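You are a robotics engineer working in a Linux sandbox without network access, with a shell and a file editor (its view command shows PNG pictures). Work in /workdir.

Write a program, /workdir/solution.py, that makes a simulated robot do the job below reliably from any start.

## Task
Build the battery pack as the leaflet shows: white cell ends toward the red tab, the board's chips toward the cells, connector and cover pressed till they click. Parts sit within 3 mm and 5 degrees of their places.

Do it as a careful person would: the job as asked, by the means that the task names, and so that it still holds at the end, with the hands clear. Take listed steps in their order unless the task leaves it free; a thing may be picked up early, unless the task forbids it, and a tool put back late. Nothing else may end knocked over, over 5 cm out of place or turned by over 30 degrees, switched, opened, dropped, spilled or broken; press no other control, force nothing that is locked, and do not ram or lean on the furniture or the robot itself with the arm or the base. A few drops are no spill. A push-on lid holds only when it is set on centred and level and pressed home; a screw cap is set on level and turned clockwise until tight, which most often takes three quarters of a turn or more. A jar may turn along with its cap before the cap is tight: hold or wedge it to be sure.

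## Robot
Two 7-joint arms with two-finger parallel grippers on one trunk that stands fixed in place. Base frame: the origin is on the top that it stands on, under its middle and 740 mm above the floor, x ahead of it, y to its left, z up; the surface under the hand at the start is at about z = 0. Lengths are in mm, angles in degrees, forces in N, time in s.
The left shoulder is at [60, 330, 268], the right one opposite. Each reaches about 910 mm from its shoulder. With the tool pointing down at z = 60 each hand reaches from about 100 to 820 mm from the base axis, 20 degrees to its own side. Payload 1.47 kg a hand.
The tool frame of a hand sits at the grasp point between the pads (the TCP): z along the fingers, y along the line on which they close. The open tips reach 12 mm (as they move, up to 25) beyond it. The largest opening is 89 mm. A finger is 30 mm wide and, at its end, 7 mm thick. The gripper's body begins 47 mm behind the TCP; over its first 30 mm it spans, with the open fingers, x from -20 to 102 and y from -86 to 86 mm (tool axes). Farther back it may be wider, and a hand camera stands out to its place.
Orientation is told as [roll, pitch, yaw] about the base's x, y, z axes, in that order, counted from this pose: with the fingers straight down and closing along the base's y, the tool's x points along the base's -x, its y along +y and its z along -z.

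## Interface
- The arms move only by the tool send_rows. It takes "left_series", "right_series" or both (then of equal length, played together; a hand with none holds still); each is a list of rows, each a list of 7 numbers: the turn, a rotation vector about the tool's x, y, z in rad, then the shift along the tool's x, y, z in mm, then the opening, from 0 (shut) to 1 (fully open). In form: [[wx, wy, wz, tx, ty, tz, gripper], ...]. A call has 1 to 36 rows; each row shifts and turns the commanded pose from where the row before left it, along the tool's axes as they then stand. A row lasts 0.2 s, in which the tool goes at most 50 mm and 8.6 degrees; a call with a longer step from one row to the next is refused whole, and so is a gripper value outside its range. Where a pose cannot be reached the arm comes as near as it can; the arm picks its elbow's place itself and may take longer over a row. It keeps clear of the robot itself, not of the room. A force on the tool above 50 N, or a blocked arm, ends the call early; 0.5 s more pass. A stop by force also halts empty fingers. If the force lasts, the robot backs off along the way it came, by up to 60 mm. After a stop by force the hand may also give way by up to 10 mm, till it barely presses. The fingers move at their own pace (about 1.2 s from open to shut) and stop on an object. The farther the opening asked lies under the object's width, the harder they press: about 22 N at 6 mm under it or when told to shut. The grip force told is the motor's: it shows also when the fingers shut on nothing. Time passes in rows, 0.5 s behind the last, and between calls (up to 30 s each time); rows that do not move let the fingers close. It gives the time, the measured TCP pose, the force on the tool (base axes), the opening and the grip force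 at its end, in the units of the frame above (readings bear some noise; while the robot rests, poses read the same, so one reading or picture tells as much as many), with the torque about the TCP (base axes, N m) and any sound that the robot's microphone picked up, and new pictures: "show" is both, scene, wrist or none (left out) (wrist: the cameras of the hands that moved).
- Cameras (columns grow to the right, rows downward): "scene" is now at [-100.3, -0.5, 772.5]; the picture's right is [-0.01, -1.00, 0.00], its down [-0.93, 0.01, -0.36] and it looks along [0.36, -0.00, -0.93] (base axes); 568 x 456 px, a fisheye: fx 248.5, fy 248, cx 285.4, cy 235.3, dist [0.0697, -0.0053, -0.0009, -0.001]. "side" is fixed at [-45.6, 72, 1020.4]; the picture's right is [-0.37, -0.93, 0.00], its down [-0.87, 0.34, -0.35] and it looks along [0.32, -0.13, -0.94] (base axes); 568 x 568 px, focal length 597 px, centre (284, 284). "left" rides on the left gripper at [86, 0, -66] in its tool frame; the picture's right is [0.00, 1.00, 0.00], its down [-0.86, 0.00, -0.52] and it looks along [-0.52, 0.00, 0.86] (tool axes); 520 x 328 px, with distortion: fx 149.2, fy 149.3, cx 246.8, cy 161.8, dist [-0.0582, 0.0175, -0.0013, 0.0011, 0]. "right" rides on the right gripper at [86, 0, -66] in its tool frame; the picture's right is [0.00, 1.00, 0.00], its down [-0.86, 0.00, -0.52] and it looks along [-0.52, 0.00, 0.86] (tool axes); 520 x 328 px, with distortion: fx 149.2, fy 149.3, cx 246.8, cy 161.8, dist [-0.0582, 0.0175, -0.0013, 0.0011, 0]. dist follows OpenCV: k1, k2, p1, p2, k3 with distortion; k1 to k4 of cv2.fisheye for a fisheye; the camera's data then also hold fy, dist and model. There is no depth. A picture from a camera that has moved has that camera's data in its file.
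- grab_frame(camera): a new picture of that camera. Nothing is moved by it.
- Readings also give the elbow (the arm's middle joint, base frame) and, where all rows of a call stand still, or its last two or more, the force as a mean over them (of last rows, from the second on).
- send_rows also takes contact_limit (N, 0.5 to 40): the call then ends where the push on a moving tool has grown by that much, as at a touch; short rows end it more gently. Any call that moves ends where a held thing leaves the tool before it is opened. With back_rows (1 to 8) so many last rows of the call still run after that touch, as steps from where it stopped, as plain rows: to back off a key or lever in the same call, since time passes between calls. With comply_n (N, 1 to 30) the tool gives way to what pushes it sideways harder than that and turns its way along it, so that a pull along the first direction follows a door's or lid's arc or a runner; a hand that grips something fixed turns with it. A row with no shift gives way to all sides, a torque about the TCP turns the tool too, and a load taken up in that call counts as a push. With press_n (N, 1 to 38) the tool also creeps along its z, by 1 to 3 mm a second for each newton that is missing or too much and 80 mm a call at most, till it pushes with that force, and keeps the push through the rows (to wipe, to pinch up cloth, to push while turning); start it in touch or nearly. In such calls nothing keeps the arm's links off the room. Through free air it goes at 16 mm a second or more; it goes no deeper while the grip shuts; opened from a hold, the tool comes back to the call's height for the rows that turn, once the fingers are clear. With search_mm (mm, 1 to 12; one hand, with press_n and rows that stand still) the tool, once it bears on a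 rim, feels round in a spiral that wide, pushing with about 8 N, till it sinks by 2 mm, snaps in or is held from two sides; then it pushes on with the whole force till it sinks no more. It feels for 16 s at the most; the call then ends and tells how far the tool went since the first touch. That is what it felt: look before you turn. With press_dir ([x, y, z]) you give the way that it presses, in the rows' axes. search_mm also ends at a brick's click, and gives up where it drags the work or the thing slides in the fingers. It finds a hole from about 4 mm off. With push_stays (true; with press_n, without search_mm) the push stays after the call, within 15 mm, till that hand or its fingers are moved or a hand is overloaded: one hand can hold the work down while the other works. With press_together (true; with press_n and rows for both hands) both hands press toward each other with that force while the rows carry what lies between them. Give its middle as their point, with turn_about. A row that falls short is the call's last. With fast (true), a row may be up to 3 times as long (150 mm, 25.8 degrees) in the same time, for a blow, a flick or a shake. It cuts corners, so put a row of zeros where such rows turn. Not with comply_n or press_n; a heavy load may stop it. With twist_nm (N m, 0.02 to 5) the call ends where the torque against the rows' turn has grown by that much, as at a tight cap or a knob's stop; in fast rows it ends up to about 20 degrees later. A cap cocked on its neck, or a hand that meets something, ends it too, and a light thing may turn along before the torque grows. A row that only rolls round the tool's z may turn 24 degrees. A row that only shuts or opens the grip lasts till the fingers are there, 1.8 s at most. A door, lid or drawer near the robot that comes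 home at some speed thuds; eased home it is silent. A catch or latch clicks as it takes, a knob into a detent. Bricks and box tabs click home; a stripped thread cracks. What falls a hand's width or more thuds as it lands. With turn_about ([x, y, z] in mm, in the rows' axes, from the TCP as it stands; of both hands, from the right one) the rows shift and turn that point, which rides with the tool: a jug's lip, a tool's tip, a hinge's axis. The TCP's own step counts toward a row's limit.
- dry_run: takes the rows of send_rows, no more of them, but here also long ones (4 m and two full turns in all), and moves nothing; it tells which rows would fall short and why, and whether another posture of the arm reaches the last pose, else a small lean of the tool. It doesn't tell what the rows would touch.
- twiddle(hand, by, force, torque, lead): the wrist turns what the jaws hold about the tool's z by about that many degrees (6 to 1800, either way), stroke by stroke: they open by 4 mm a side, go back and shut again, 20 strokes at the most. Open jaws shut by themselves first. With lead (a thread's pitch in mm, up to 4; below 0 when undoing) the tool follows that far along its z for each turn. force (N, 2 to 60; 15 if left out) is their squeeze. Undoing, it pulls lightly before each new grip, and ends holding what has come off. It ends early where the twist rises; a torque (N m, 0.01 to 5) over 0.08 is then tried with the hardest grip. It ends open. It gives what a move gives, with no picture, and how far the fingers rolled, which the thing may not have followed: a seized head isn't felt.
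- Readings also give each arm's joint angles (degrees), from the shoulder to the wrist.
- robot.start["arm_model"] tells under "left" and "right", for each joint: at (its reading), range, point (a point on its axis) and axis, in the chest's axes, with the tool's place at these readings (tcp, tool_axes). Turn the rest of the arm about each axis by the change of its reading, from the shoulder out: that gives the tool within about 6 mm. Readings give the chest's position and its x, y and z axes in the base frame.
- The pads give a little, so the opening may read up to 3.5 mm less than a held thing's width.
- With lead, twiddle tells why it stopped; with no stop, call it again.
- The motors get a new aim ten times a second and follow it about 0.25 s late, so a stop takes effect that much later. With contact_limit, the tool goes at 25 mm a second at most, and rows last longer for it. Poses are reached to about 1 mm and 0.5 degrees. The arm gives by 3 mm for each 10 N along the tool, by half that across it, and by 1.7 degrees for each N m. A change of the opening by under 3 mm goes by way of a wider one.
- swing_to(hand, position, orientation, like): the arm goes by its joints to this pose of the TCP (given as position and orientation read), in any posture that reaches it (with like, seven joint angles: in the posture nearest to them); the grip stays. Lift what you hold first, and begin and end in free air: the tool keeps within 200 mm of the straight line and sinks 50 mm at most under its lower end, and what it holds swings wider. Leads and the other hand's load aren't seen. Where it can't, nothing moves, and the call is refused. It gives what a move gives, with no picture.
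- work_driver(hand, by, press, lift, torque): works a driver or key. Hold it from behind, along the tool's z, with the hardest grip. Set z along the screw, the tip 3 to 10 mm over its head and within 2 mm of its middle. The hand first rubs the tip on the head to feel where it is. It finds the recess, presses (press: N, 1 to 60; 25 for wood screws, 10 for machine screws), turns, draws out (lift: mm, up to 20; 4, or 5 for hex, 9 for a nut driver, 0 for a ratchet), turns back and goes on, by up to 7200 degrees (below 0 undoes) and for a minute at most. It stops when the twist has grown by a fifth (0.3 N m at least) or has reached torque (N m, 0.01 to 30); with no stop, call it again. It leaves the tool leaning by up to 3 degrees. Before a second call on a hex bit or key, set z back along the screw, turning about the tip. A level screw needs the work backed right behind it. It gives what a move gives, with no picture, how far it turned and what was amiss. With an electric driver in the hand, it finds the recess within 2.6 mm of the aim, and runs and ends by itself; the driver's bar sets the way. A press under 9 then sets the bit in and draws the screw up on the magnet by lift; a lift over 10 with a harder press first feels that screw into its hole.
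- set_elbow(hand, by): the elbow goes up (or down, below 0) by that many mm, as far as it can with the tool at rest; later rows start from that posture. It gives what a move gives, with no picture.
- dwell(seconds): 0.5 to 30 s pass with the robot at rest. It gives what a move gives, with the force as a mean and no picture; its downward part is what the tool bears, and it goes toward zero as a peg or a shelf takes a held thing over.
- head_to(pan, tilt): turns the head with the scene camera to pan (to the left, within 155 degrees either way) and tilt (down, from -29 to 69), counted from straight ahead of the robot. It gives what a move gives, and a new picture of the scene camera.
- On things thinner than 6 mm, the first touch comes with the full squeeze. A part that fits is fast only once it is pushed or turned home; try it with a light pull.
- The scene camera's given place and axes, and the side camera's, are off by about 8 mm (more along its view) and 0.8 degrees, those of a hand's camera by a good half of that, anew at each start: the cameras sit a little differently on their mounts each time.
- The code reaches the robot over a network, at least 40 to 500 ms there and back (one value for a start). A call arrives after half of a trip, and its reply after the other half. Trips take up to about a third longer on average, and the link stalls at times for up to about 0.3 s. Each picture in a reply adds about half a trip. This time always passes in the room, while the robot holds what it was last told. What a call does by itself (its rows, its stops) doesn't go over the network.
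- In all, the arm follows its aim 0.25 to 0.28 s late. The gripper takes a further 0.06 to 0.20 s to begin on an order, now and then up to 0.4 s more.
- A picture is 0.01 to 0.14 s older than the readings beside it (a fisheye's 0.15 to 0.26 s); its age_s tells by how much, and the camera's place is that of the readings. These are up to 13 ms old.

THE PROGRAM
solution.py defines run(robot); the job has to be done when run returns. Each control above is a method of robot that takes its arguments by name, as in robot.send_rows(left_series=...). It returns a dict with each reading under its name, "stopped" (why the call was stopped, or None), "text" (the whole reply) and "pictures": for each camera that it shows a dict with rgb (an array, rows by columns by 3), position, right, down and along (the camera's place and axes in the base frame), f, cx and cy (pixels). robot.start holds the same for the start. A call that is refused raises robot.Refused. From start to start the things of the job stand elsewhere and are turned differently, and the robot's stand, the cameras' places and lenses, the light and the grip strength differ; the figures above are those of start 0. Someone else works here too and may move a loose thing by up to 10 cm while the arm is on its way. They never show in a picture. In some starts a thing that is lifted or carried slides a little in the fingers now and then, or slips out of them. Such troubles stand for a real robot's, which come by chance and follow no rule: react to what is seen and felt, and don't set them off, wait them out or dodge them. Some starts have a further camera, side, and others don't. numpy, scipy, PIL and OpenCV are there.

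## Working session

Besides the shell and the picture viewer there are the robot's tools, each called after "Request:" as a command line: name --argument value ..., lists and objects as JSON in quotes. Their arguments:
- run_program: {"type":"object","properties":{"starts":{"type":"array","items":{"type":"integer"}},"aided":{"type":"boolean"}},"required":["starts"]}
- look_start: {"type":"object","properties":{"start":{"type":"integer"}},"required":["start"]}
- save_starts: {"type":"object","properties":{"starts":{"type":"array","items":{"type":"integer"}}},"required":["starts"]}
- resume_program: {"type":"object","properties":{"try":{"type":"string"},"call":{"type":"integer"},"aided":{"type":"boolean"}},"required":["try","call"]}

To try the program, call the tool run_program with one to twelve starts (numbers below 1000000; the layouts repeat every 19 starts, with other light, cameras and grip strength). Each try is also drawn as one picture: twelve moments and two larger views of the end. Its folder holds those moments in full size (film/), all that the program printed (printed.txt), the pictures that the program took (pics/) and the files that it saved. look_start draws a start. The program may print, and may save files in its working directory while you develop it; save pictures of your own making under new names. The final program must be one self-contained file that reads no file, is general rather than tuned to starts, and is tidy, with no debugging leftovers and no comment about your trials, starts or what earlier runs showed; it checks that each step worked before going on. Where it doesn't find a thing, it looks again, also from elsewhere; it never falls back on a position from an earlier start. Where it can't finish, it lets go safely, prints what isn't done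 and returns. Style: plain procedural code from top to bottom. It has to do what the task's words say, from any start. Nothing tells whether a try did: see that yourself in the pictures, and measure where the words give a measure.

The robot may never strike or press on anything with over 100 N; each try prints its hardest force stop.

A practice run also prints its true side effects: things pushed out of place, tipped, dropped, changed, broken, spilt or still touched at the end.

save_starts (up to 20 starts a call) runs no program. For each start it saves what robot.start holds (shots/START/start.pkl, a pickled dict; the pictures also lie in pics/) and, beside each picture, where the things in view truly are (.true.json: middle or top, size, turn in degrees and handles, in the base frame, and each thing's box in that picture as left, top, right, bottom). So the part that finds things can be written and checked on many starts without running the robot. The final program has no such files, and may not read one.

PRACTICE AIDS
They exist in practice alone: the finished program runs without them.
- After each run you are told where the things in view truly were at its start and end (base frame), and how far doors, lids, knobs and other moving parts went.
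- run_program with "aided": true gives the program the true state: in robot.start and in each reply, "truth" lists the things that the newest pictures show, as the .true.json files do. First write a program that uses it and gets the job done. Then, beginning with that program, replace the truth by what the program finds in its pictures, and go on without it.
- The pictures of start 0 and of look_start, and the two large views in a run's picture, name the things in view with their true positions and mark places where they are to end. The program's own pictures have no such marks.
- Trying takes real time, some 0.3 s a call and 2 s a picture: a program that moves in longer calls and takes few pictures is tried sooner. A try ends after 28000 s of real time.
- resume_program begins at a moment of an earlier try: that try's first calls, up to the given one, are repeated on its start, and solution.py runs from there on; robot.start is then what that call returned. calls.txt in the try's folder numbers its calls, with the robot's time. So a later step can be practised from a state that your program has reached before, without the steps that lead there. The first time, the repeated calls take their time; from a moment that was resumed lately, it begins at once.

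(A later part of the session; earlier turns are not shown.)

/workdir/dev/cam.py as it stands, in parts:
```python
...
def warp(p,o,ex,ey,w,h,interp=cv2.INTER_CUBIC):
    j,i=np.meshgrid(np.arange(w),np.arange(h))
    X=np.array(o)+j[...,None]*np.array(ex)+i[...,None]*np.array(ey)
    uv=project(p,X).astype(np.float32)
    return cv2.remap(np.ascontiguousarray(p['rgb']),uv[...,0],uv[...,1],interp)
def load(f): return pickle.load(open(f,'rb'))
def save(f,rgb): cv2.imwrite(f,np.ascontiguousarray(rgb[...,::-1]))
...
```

Request:
run_program --starts '[9]' --aided true

```text
start 9: the program ran to its end; ended at 83 s after 59 calls; force stops 0; side effects: none; picture: runs/003_start9/film.png
truly, at the start (base frame, mm): battery shell middle [336.0, 34.0, 6.0], turned -90.0 degrees; battery cell middle [378.0, 210.0, 13.0], turned -112.0 degrees; battery cell middle [227.0, 151.0, 9.0], turned -74.0 degrees; battery cell middle [310.0, 470.0, 9.0], turned -59.0 degrees; battery cell middle [176.0, 251.0, 9.0], turned -147.0 degrees; battery cell middle [258.0, 378.0, 9.0], turned 101.0 degrees; battery cell middle [526.0, 277.0, 9.0], turned -71.0 degrees; contact plate middle [288.0, -169.0, 13.0], turned -73.0 degrees; contact plate middle [300.0, -207.0, 13.0], turned -73.0 degrees; contact plate middle [312.0, -245.0, 13.0], turned -73.0 degrees; contact plate middle [323.0, -284.0, 13.0], turned -73.0 degrees; protection board middle [368.0, -207.0, 13.0], turned -73.0 degrees; connector block middle [479.0, -363.0, 8.0], turned 159.0 degrees; battery cover middle [457.0, 29.0, 10.0], turned -86.0 degrees; ribbed cell holder middle [370.0, 302.0, 4.0], turned -90.0 degrees; slotted plate holder middle [330.0, -219.0, 5.0], turned -73.0 degrees
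truly, at the end (base frame, mm): battery shell middle [336.0, 34.0, 6.0], turned -90.0 degrees; battery cell middle [378.0, 210.0, 13.0], turned -112.0 degrees; battery cell middle [227.0, 151.0, 9.0], turned -74.0 degrees; battery cell middle [310.0, 470.0, 9.0], turned -59.0 degrees; battery cell middle [176.0, 251.0, 9.0], turned -147.0 degrees; battery cell middle [258.0, 378.0, 9.0], turned 101.0 degrees; battery cell middle [526.0, 277.0, 9.0], turned -71.0 degrees; contact plate middle [288.0, -169.0, 13.0], turned -73.0 degrees; contact plate middle [300.0, -207.0, 13.0], turned -73.0 degrees; contact plate middle [312.0, -245.0, 13.0], turned -73.0 degrees; contact plate middle [323.0, -284.0, 13.0], turned -73.0 degrees; protection board middle [368.0, -207.0, 13.0], turned -73.0 degrees; connector block middle [479.0, -363.0, 8.0], turned 159.0 degrees; battery cover middle [457.0, 29.0, 10.0], turned -86.0 degrees; slotted plate holder middle [330.0, -219.0, 5.0], turned -73.0 degrees; ribbed cell holder middle [370.0, 302.0, 4.0], turned -90.0 degrees
45.] err [ 0.6  1.6 -0.1] [-0.2 -0.1  0.2] F [-0.4, -0.3, -0.5] w 88.9 None t 37.5 [39.1, 30.2, 13.7, 109.1, -10.6, 42.0, -121.2]
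right -> [370. -30.  45.] err [-0.1 -0.1  0.7] [ 0.1 -0.3  0.1] F [-0.1, -0.6, -0.3] w 88.9 None t 39.4 [28.1, 12.0, 15.6, 137.1, -6.4, 31.3, -131.3]
right -> [ 336. -110.   40.] err [-0.3  0.7  0.1] [ 0.  -0.1 -0. ] F [-0.5, -0.1, -0.9] w 88.9 None t 43.2 [30.5, 0.9, 8.1, 153.0, -0.5, 26.1, -51.0]
right -> [336.   0.  40.] err [ 1.1 -0.6 -0.3] [0.  0.  0.1] F [0.2, 0.4, -0.8] w 88.9 None t 45.8 [41.1, 12.6, 8.5, 137.1, -3.7, 30.5, -37.5]
right -> [336.  30.  40.] err [-0.9  0.8 -1. ] [ 0.1 -0.1  0.3] F [0.1, 0.9, 0.3] w 88.9 None t 52.6 [-18.5, 50.8, 74.7, 127.1, -63.1, 56.9, -175.2]
right -> [336. 140.  40.] err [0.2 0.5 0.6] [0.2 0.  0.3] F [-0.6, 0.7, 0.5] w 88.9 None t 55.3 [4.1, 57.0, 67.6, 106.1, -60.8, 62.5, -173.9]
right -> [280. -30.  40.] err [ 49.8 152.9  -0.4] [ -0.2  -0.1 -79.5] F [0.6, 0.1, 0.2] w 88.9 None t 57.7 [-4.6, 88.3, 91.6, 108.5, -87.8, 91.1, -175.5]
right -> [ 350. -200.  100.] err [-174.4  224.5    0.6] [  0.2   0.  -79.7] F [-0.8, 0.9, 0.1] w 88.9 None t 63.3 [-17.2, 78.4, 101.3, 140.3, -74.1, 88.1, 6.7]
right -> [ 350. -210.   50.] err [-184.7  232.8    0.6] [  0.    0.  -79.5] F [-0.5, -0.8, -0.6] w 88.9 None t 64.7 [-16.0, 80.0, 93.2, 142.6, -81.4, 84.0, 8.9]
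right -> [ 430. -190.   50.] err [-2.305e+02  1.362e+02 -1.000e-01] [  0.3   0.2 -79.5] F [-0.4, 0.2, 0.2] w 88.9 None t 66.4 [-36.9, 81.9, 95.5, 154.2, -81.6, 84.8, -0.2]
right -> [ 320. -220.   50.] err [-170.   269.7    0.6] [ -0.1   0.  -79.7] F [-0.2, 0.1, -0.1] w 88.9 None t 70.1 [-9.3, 73.7, 90.8, 138.3, -78.3, 78.4, 100.6]
right -> [ 330. -280.   50.] err [-2.378e+02  3.091e+02  2.000e-01] [  0.    0.  -79.5] F [-0.6, -0.2, -0.1] w 88.9 None t 71.8 [-6.3, 73.0, 92.2, 144.4, -78.2, 77.5, 109.6]
right -> [ 310. -200.   50.] err [-141.7  263.     0.5] [  0.   -0.2 -79.6] F [0.0, 0.1, 0.6] w 88.9 None t 75.5 [-4.2, 37.1, 77.7, 137.7, -53.2, 47.6, 175.3]
right -> [ 485. -345.   45.] err [-380.6  295.7    2.4] [  0.1   0.2 -24.4] F [-0.2, 0.1, -0.7] w 88.9 None t 79.3 [14.6, -38.8, 77.2, 161.8, 58.7, 45.8, 175.0]
right -> [ 500. -370.   45.] err [-395.2  320.     2.4] [ 0.3  0.2 65.7] F [-0.2, 1.2, -0.9] w 88.9 None t 80.8 [14.7, -38.7, 77.0, 161.9, 58.6, 45.8, 174.8]
right -> [ 470. -385.   45.] err [-365.2  335.1    2.4] [ 4.000e-01 -1.000e-01  1.557e+02] F [-0.5, -0.3, 0.1] w 88.9 None t 82.3 [14.7, -38.7, 77.0, 161.9, 58.6, 45.8, 174.8]
```

```bash
cd /workdir/dev; cut -c1-330 ../runs/003_start9/printed.txt | head -60; python3 - <<'E'
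from cam import *
import math
a=math.radians(27); up=np.array([math.sin(a),0,math.cos(a)])
ims=[]
k=0
for s,ys in ((210,[-165,-60,45,150]),(125,[150,45,-60,-165])):
    row=[]
    for y in ys:
        p=load(f'../runs/003_start9/L{k}.pkl')['pic'];k+=1
        r=0.16
        im=warp(p,np.array([523,y+65,0])+up*(s+55),[0,-r,0],-up*r,int(130/r),int(110/r))
        row.append((-y,im))
    row=[i for _,i in sorted(row,key=lambda t:t[0])]
    ims+=row
save('../tmp/leafA.png',np.vstack([np.hstack(ims[:2]),np.hstack(ims[2:4])]))
save('../tmp/leafB.png',np.vstack([np.hstack(ims[4:6]),np.hstack(ims[6:8])]))
row=[]
for k,y in ((9,95),(8,-110)):
    p=load(f'../runs/003_start9/L{k}.pkl')['pic']; r=0.2
    row.append(warp(p,np.array([523,y+120,0])+up*(105),[0,-r,0],-up*r,int(240/r),int(110/r)))
save('../tmp/leafC.png',np.vstack(row))
E
```

```text
left -> [350. 400. 300.] err [ 0.1 -0.4 -0.2] [0. 0. 0.] F [0.0, -0.3, 0.5] w 88.9 None t 2.3 [35.8, -46.2, -34.4, 135.5, -24.1, 85.6, -167.5]
right -> [ 330. -100.  260.] err [-0.3 -1.1 -0.4] [-0.1 -0.1 -0. ] F [-0.7, -0.4, -0.2] w 88.9 None t 3.6 [58.8, -24.8, -15.9, 134.7, -7.2, 69.4, -133.1]
right -> [ 450. -160.  260.] err [-0.4  0.5 -0.5] [-0.1  0.2 -0.3] F [0.4, -0.3, 0.0] w 88.9 None t 5.6 [33.3, -30.8, -5.9, 154.4, -58.3, 26.0, -105.7]
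right -> [ 635.1 -165.   256. ] err [ 0.3  0.8 -0.9] [ 0.1  0.1 -0.1] F [-0.4, -0.6, -0.2] w 88.9 None t 8.2 [23.2, 4.1, -10.1, 124.0, -73.6, 10.0, -97.4]
right -> [635.1 -60.  256. ] err [0.4 1.  0.3] [ 0.   0.1 -0.2] F [-0.1, 0.4, 0.5] w 88.9 None t 10.1 [30.0, 10.7, -3.2, 114.7, -68.6, 21.5, -94.1]
right -> [635.1  45.  256. ] err [-0.1 -0.3  0.4] [ 0.1 -0.  -0.1] F [0.6, 0.3, -0.7] w 88.9 None t 12.8 [36.3, 20.8, 1.9, 100.5, -64.3, 32.3, -93.3]
right -> [635.1 150.  256. ] err [ 0.2 -0.4  0.3] [ 0.1  0.1 -0.1] F [0.2, 1.0, -0.4] w 88.9 None t 14.9 [44.8, 35.1, 2.8, 79.1, -58.1, 43.1, -96.8]
right -> [596.5 150.  180.2] err [ 0.5 -0.4 -1.7] [ 0.1  0.1 -0.1] F [1.3, 1.3, 0.2] w 88.9 None t 17.3 [48.9, 35.4, -0.2, 89.3, -67.0, 38.6, -82.0]
right -> [596.5  45.  180.2] err [0.2 0.9 0.3] [ 0.1  0.1 -0. ] F [-0.1, 0.1, 0.9] w 88.9 None t 20.0 [44.0, 22.4, -4.6, 108.5, -76.5, 28.9, -75.8]
right -> [596.5 -60.  180.2] err [ 0.3  1.  -0.1] [ 0.1 -0.  -0. ] F [0.6, 0.0, 0.4] w 88.9 None t 22.1 [38.0, 13.0, -10.1, 121.3, -89.7, 19.6, -69.4]
right -> [ 596.5 -165.   180.2] err [ 0.6  1.7 -0.8] [ 0.2 -0.   0. ] F [-0.2, -0.3, 1.0] w 88.9 None t 24.0 [30.0, 7.2, -15.6, 127.6, -108.9, 10.3, -59.7]
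right -> [ 535.8 -110.    91.3] err [0.4 0.3 0. ] [-0.2 -0.1  0. ] F [-0.4, -0.3, 0.9] w 88.9 None t 26.1 [26.2, 13.2, -2.1, 132.9, -41.9, 14.5, -116.8]
right -> [535.8  95.   91.3] err [-0.1 -1.2  1. ] [-0.1 -0.1  0.1] F [-0.3, -0.4, -1.0] w 88.9 None t 29.2 [42.2, 31.6, 3.3, 102.7, -37.2, 32.9, -106.0]
right -> [400.   0. 200.] err [ 0.3 -0.1 -0.6] [-0.1 -0.2  0.1] F [-0.4, -0.1, 0.2] w 88.9 None t 32.3 [27.7, 2.6, 16.7, 118.9, -1.1, 58.6, -135.1]
right -> [400. -30.  45.] err [-0.1  0.9  0.3] [-0.1 -0.1  0.1] F [-0.1, 0.2, -0.1] w 88.9 None t 33.9 [26.6, 15.6, 14.7, 131.9, -7.5, 33.2, -133.0]
right -> [400.  30.  45.] err [ 1.3  1.3 -1. ] [-0.3 -0.1  0.1] F [-0.2, -0.1, -0.8] w 88.9 None t 35.6 [33.9, 22.1, 12.9, 122.0, -8.5, 36.8, -127.3]
right -> [400. 100.  45.] err [ 0.6  1.6 -0.1] [-0.2 -0.1  0.2] F [-0.4, -0.3, -0.5] w 88.9 None t 37.5 [39.1, 30.2, 13.7, 109.1, -10.6, 42.0, -121.2]
right -> [370. -30.  45.] err [-0.1 -0.1  0.7] [ 0.1 -0.3  0.1] F [-0.1, -0.6, -0.3] w 88.9 None t 39.4 [28.1, 12.0, 15.6, 137.1, -6.4, 31.3, -131.3]
right -> [ 336. -110.   40.] err [-0.3  0.7  0.1] [ 0.  -0.1 -0. ] F [-0.5, -0.1, -0.9] w 88.9 None t 43.2 [30.5, 0.9, 8.1, 153.0, -0.5, 26.1, -51.0]
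right -> [336.   0.  40.] err [ 1.1 -0.6 -0.3] [0.  0.  0.1] F [0.2, 0.4, -0.8] w 88.9 None t 45.8 [41.1, 12.6, 8.5, 137.1, -3.7, 30.5, -37.5]
right -> [336.  30.  40.] err [-0.9  0.8 -1. ] [ 0.1 -0.1  0.3] F [0.1, 0.9, 0.3] w 88.9 None t 52.6 [-18.5, 50.8, 74.7, 127.1, -63.1, 56.9, -175.2]
right -> [336. 140.  40.] err [0.2 0.5 0.6] [0.2 0.  0.3] F [-0.6, 0.7, 0.5] w 88.9 None t 55.3 [4.1, 57.0, 67.6, 106.1, -60.8, 62.5, -173.9]
right -> [280. -30.  40.] err [ 49.8 152.9  -0.4] [ -0.2  -0.1 -79.5] F [0.6, 0.1, 0.2] w 88.9 None t 57.7 [-4.6, 88.3, 91.6, 108.5, -87.8, 91.1, -175.5]
right -> [ 350. -200.  100.] err [-174.4  224.5    0.6] [  0.2   0.  -79.7] F [-0.8, 0.9, 0.1] w 88.9 None t 63.3 [-17.2, 78.4, 101.3, 140.3, -74.1, 88.1, 6.7]
right -> [ 350. -210.   50.] err [-184.7  232.8    0.6] [  0.    0.  -79.5] F [-0.5, -0.8, -0.6] w 88.9 None t 64.7 [-16.0, 80.0, 93.2, 142.6, -81.4, 84.0, 8.9]
right -> [ 430. -190.   50.] err [-2.305e+02  1.362e+02 -1.000e-01] [  0.3   0.2 -79.5] F [-0.4, 0.2, 0.2] w 88.9 None t 66.4 [-36.9, 81.9, 95.5, 154.2, -81.6, 84.8, -0.2]
right -> [ 320. -220.   50.] err [-170.   269.7    0.6] [ -0.1   0.  -79.7] F [-0.2, 0.1, -0.1] w 88.9 None t 70.1 [-9.3, 73.7, 90.8, 138.3, -78.3, 78.4, 100.6]
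right -> [ 330. -280.   50.] err [-2.378e+02  3.091e+02  2.000e-01] [  0.    0.  -79.5] F [-0.6, -0.2, -0.1] w 88.9 None t 71.8 [-6.3, 73.0, 92.2, 144.4, -78.2, 77.5, 109.6]
right -> [ 310. -200.   50.] err [-141.7  263.     0.5] [  0.   -0.2 -79.6] F [0.0, 0.1, 0.6] w 88.9 None t 75.5 [-4.2, 37.1, 77.7, 137.7, -53.2, 47.6, 175.3]
right -> [ 485. -345.   45.] err [-380.6  295.7    2.4] [  0.1   0.2 -24.4] F [-0.2, 0.1, -0.7] w 88.9 None t 79.3 [14.6, -38.8, 77.2, 161.8, 58.7, 45.8, 175.0]
right -> [ 500. -370.   45.] err [-395.2  320.     2.4] [ 0.3  0.2 65.7] F [-0.2, 1.2, -0.9] w 88.9 None t 80.8 [14.7, -38.7, 77.0, 161.9, 58.6, 45.8, 174.8]
right -> [ 470. -385.   45.] err [-365.2  335.1    2.4] [ 4.000e-01 -1.000e-01  1.557e+02] F [-0.5, -0.3, 0.1] w 88.9 None t 82.3 [14.7, -38.7, 77.0, 161.9, 58.6, 45.8, 174.8]
```

View /workdir/tmp/leafA.png

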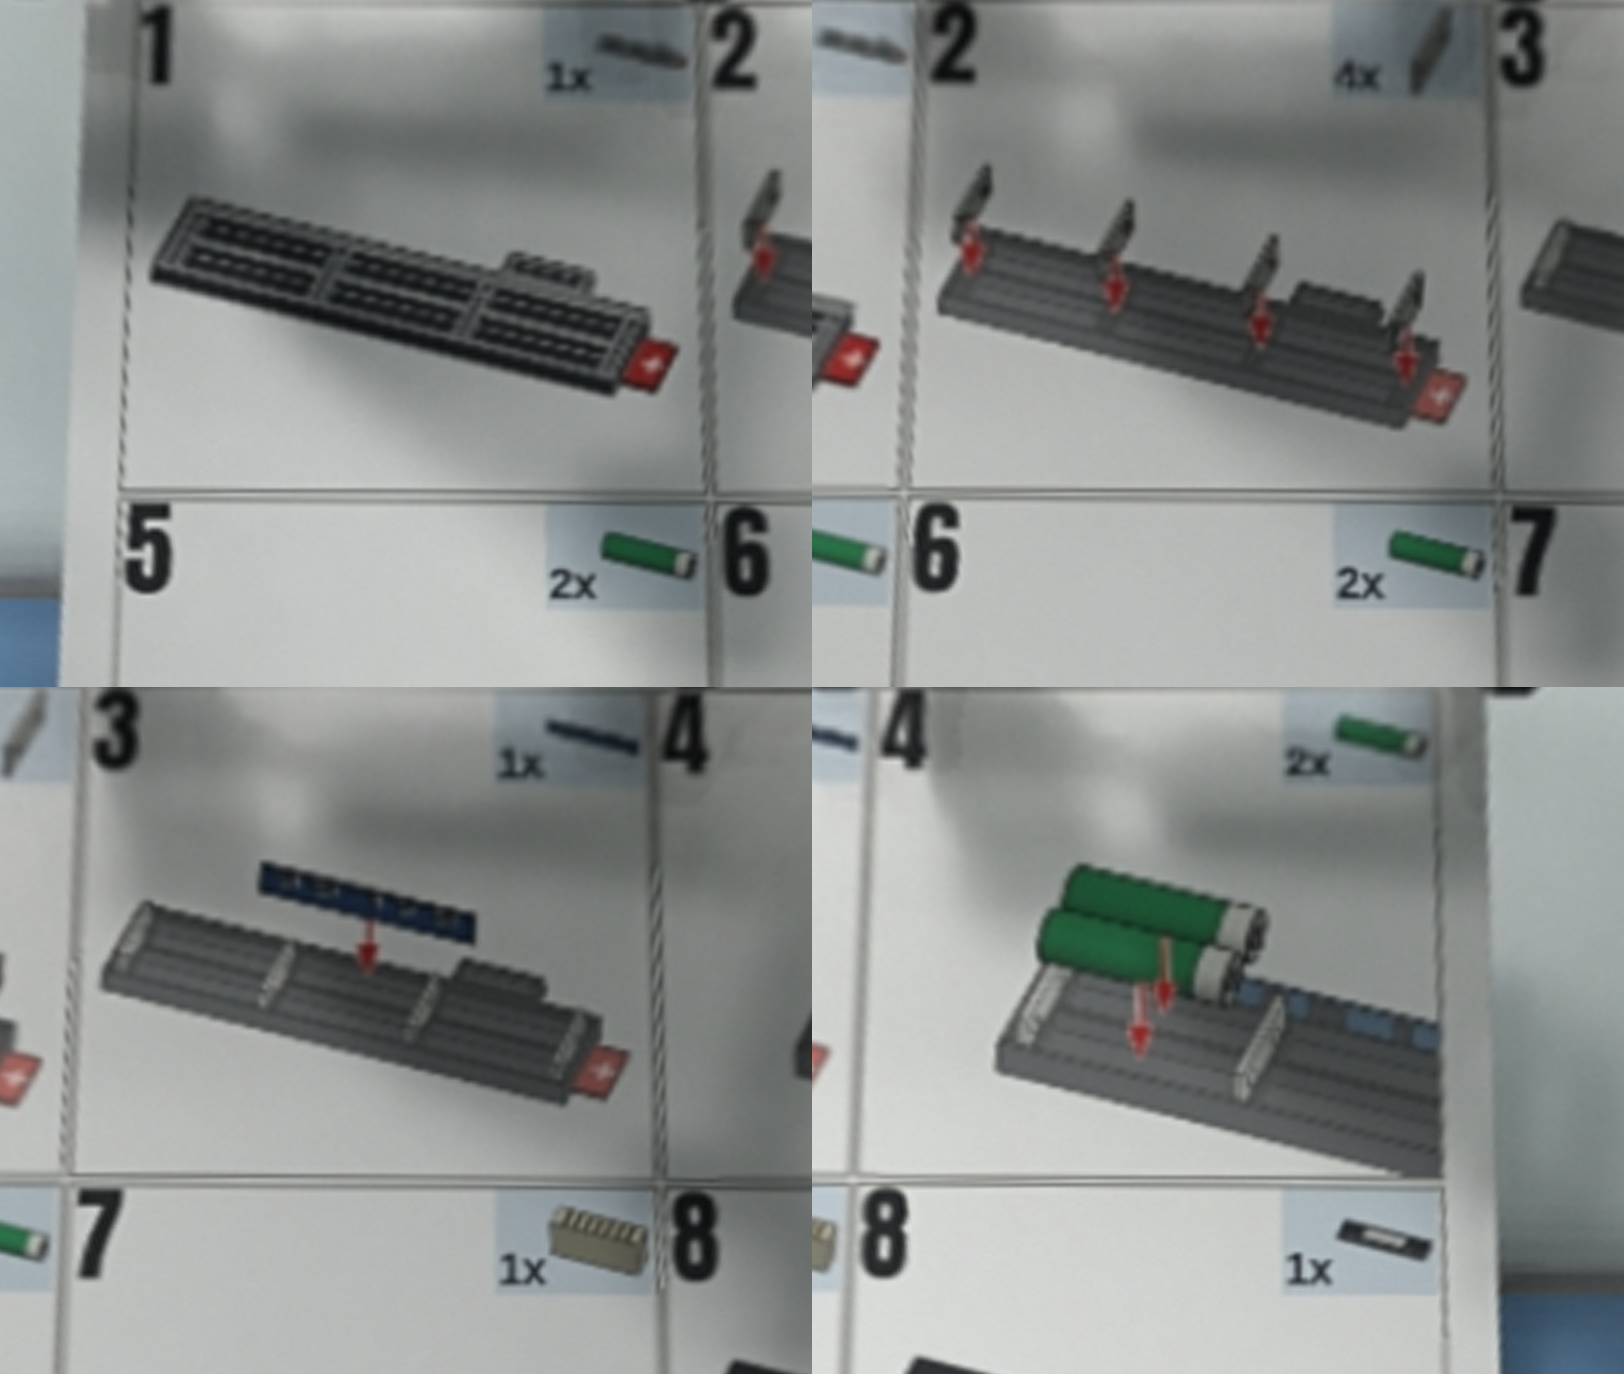

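View /workdir/tmp/leafB.png

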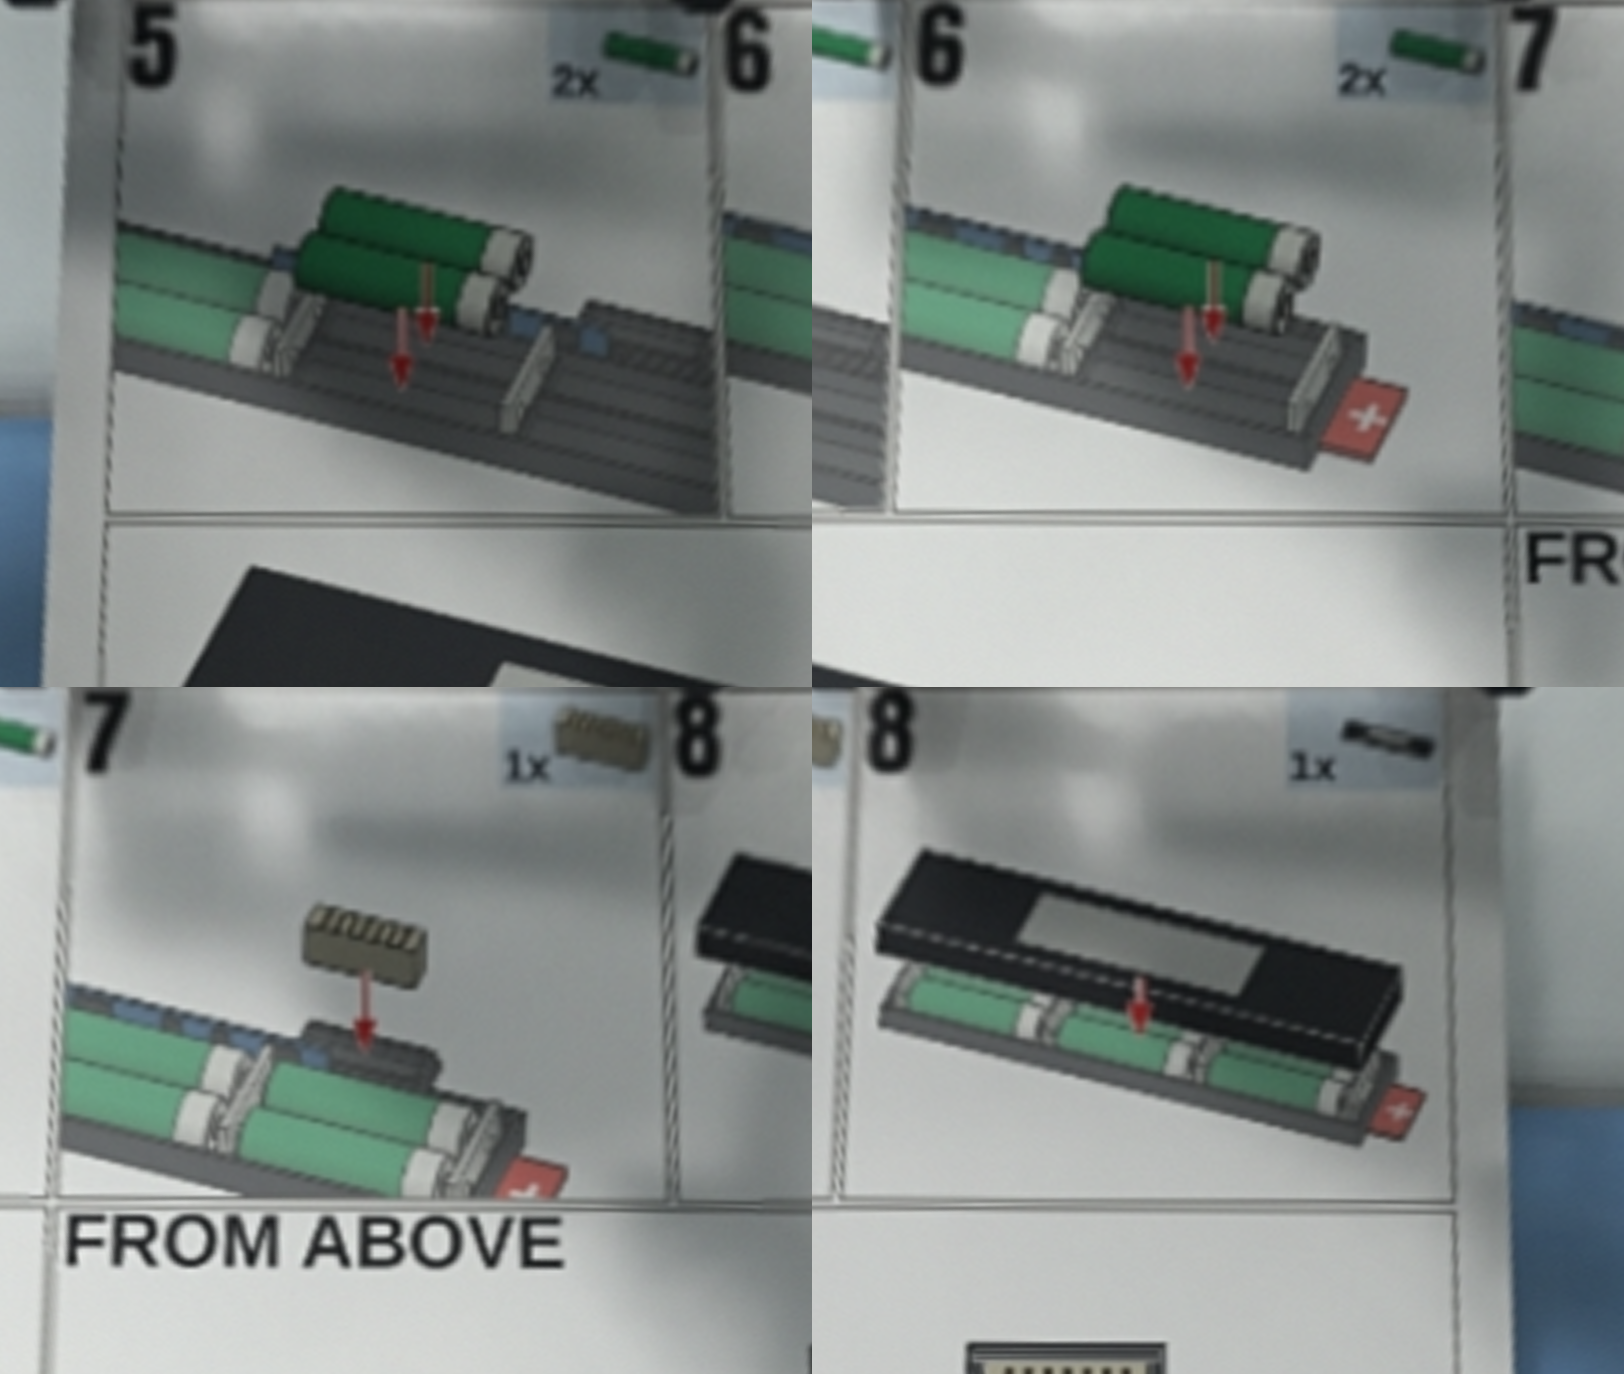

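View /workdir/tmp/leafC.png

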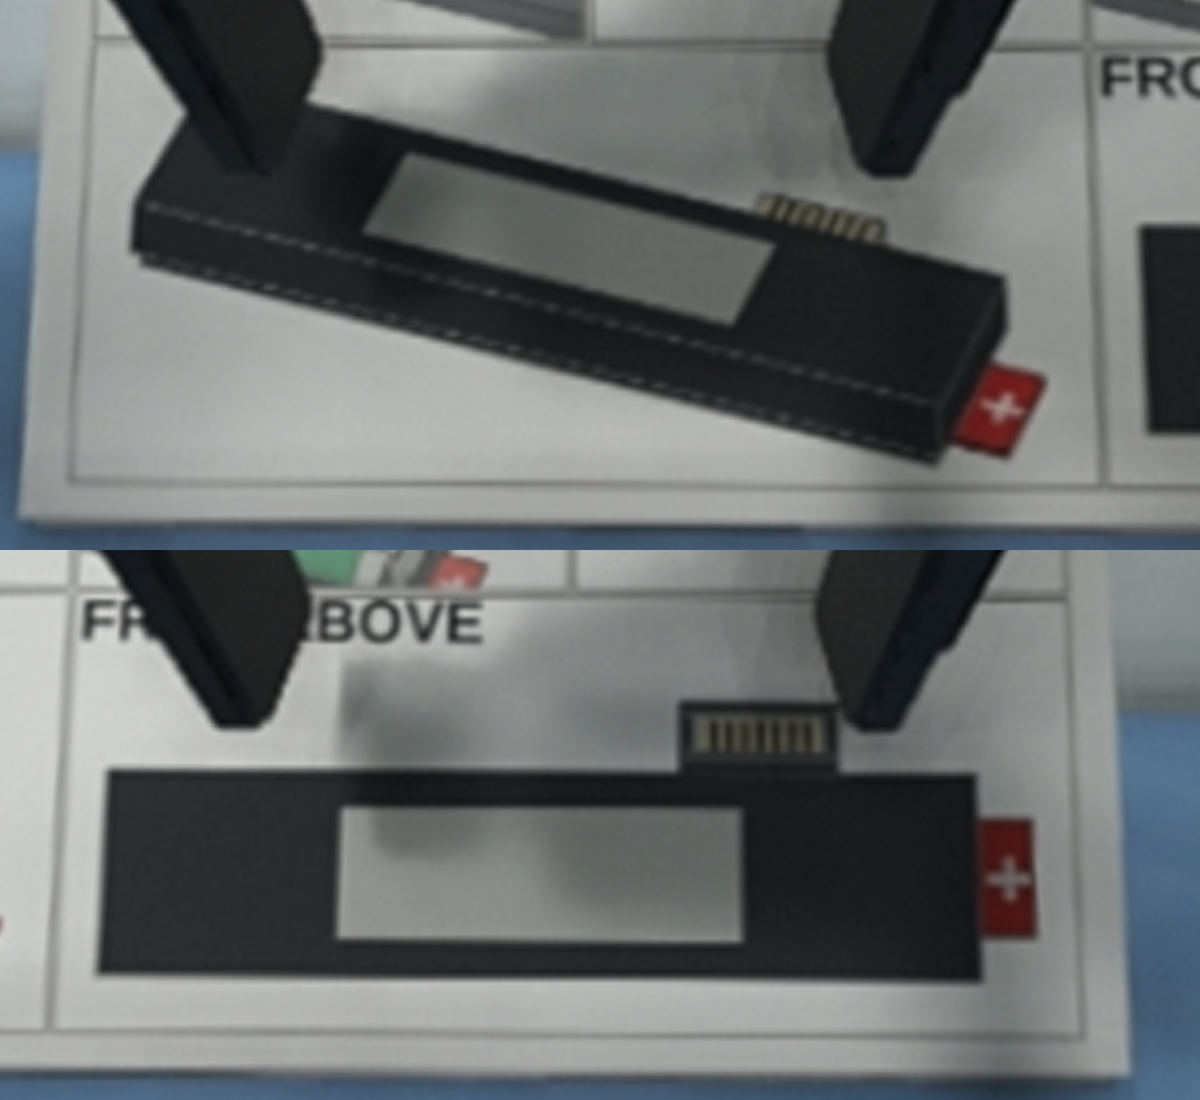

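```bash
cd /workdir/dev; python3 - <<'E'
from cam import *
ims=[]
for k in range(8):
    p=load(f'../runs/003_start9/S{k}.pkl')['pic']
    ims.append(cv2.resize((255*(p['rgb']/255.)**0.55).astype(np.uint8),None,fx=1.7,fy=1.7,interpolation=cv2.INTER_CUBIC))
save('../tmp/a.png',np.vstack([np.hstack(ims[0:2]),np.hstack(ims[2:4])]))
save('../tmp/b.png',np.vstack([np.hstack(ims[4:6]),np.hstack(ims[6:8])]))
E
```

```text
(no output)
```

View /workdir/tmp/a.png

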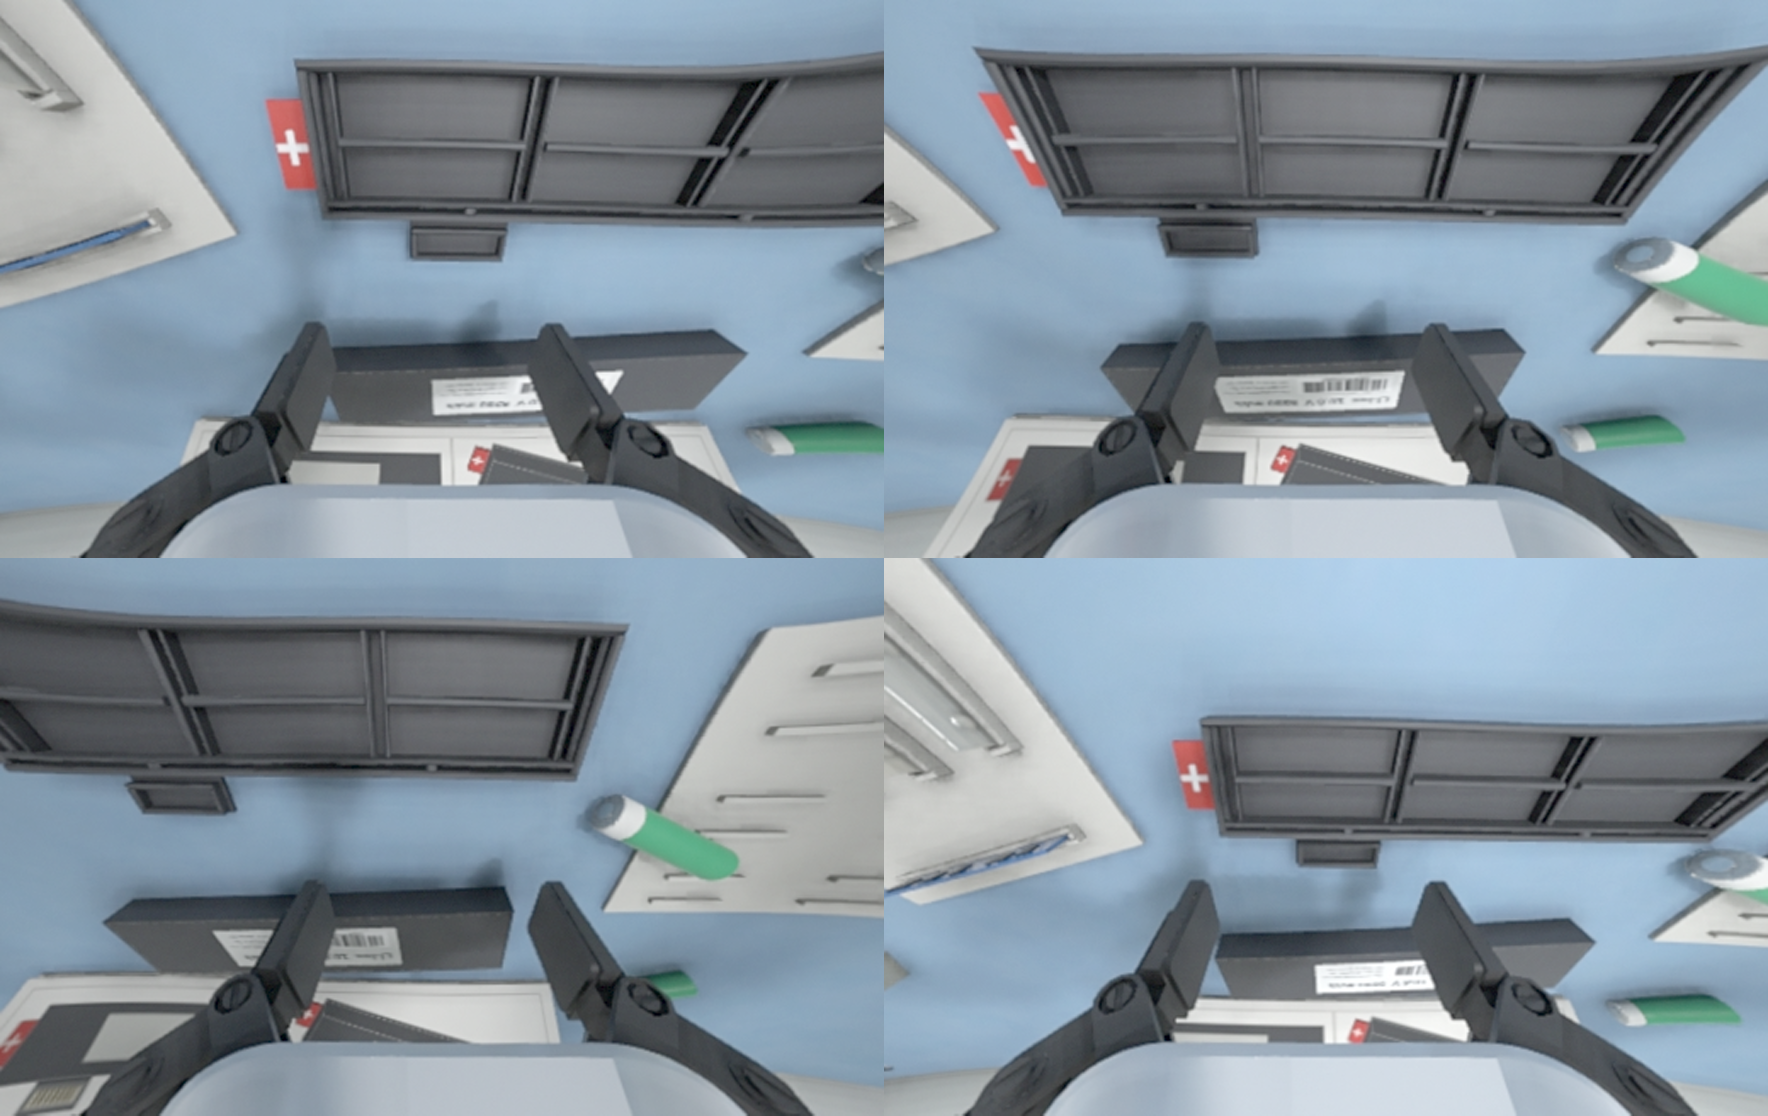

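View /workdir/tmp/b.png

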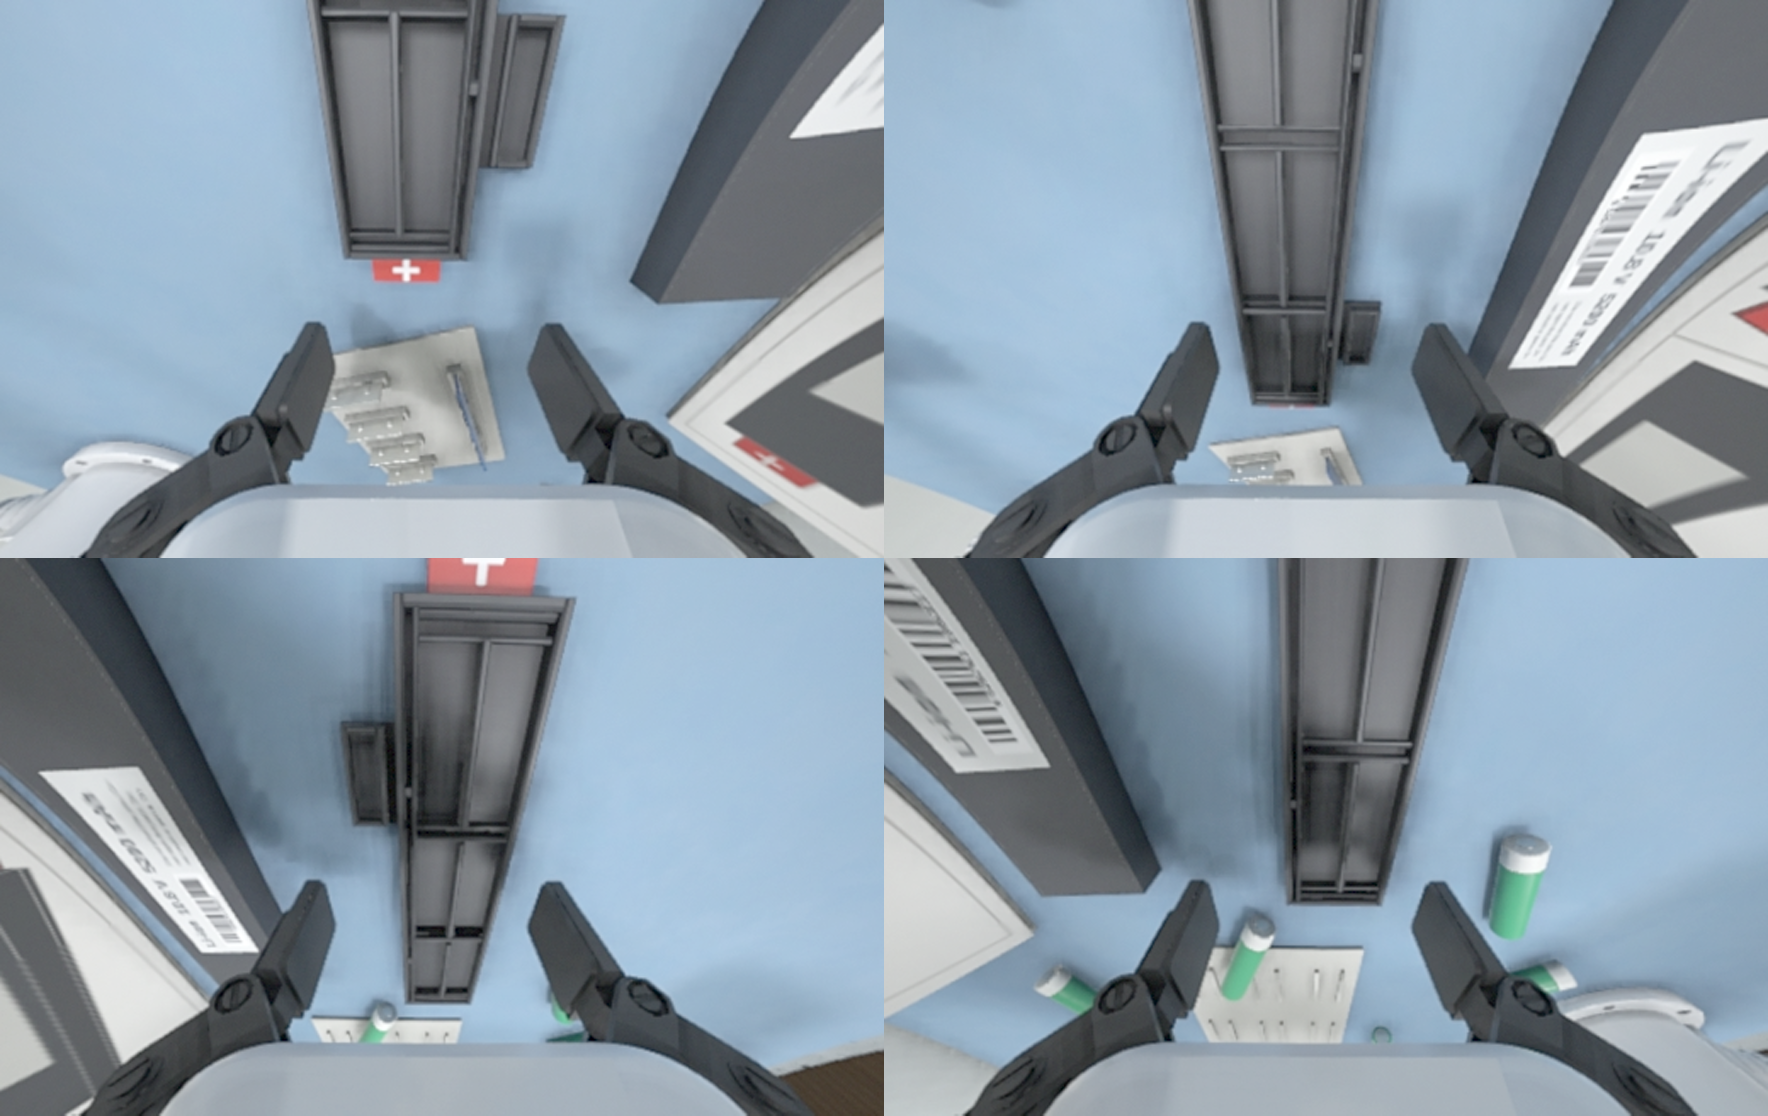

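```bash
cd /workdir/dev; python3 - <<'E'
from cam import *
ims=[]
r=0.16
for k in range(8):
    p=load(f'../runs/003_start9/S{k}.pkl')['pic']
    im=warp(p,[336+42,34+135,12],[0,-r,0],[-r,0,0],int(270/r),int(84/r))
    im=(255*np.clip(im/140.,0,1)**0.7).astype(np.uint8)
    ims.append(im)
save('../tmp/a.png',np.vstack(ims[:3]))
save('../tmp/b.png',np.vstack([ims[i] for i in (4,6,7)]))
E
```

```text
/workdir/dev/cam.py:26: RuntimeWarning: overflow encountered in cast
  uv=project(p,X).astype(np.float32)
```

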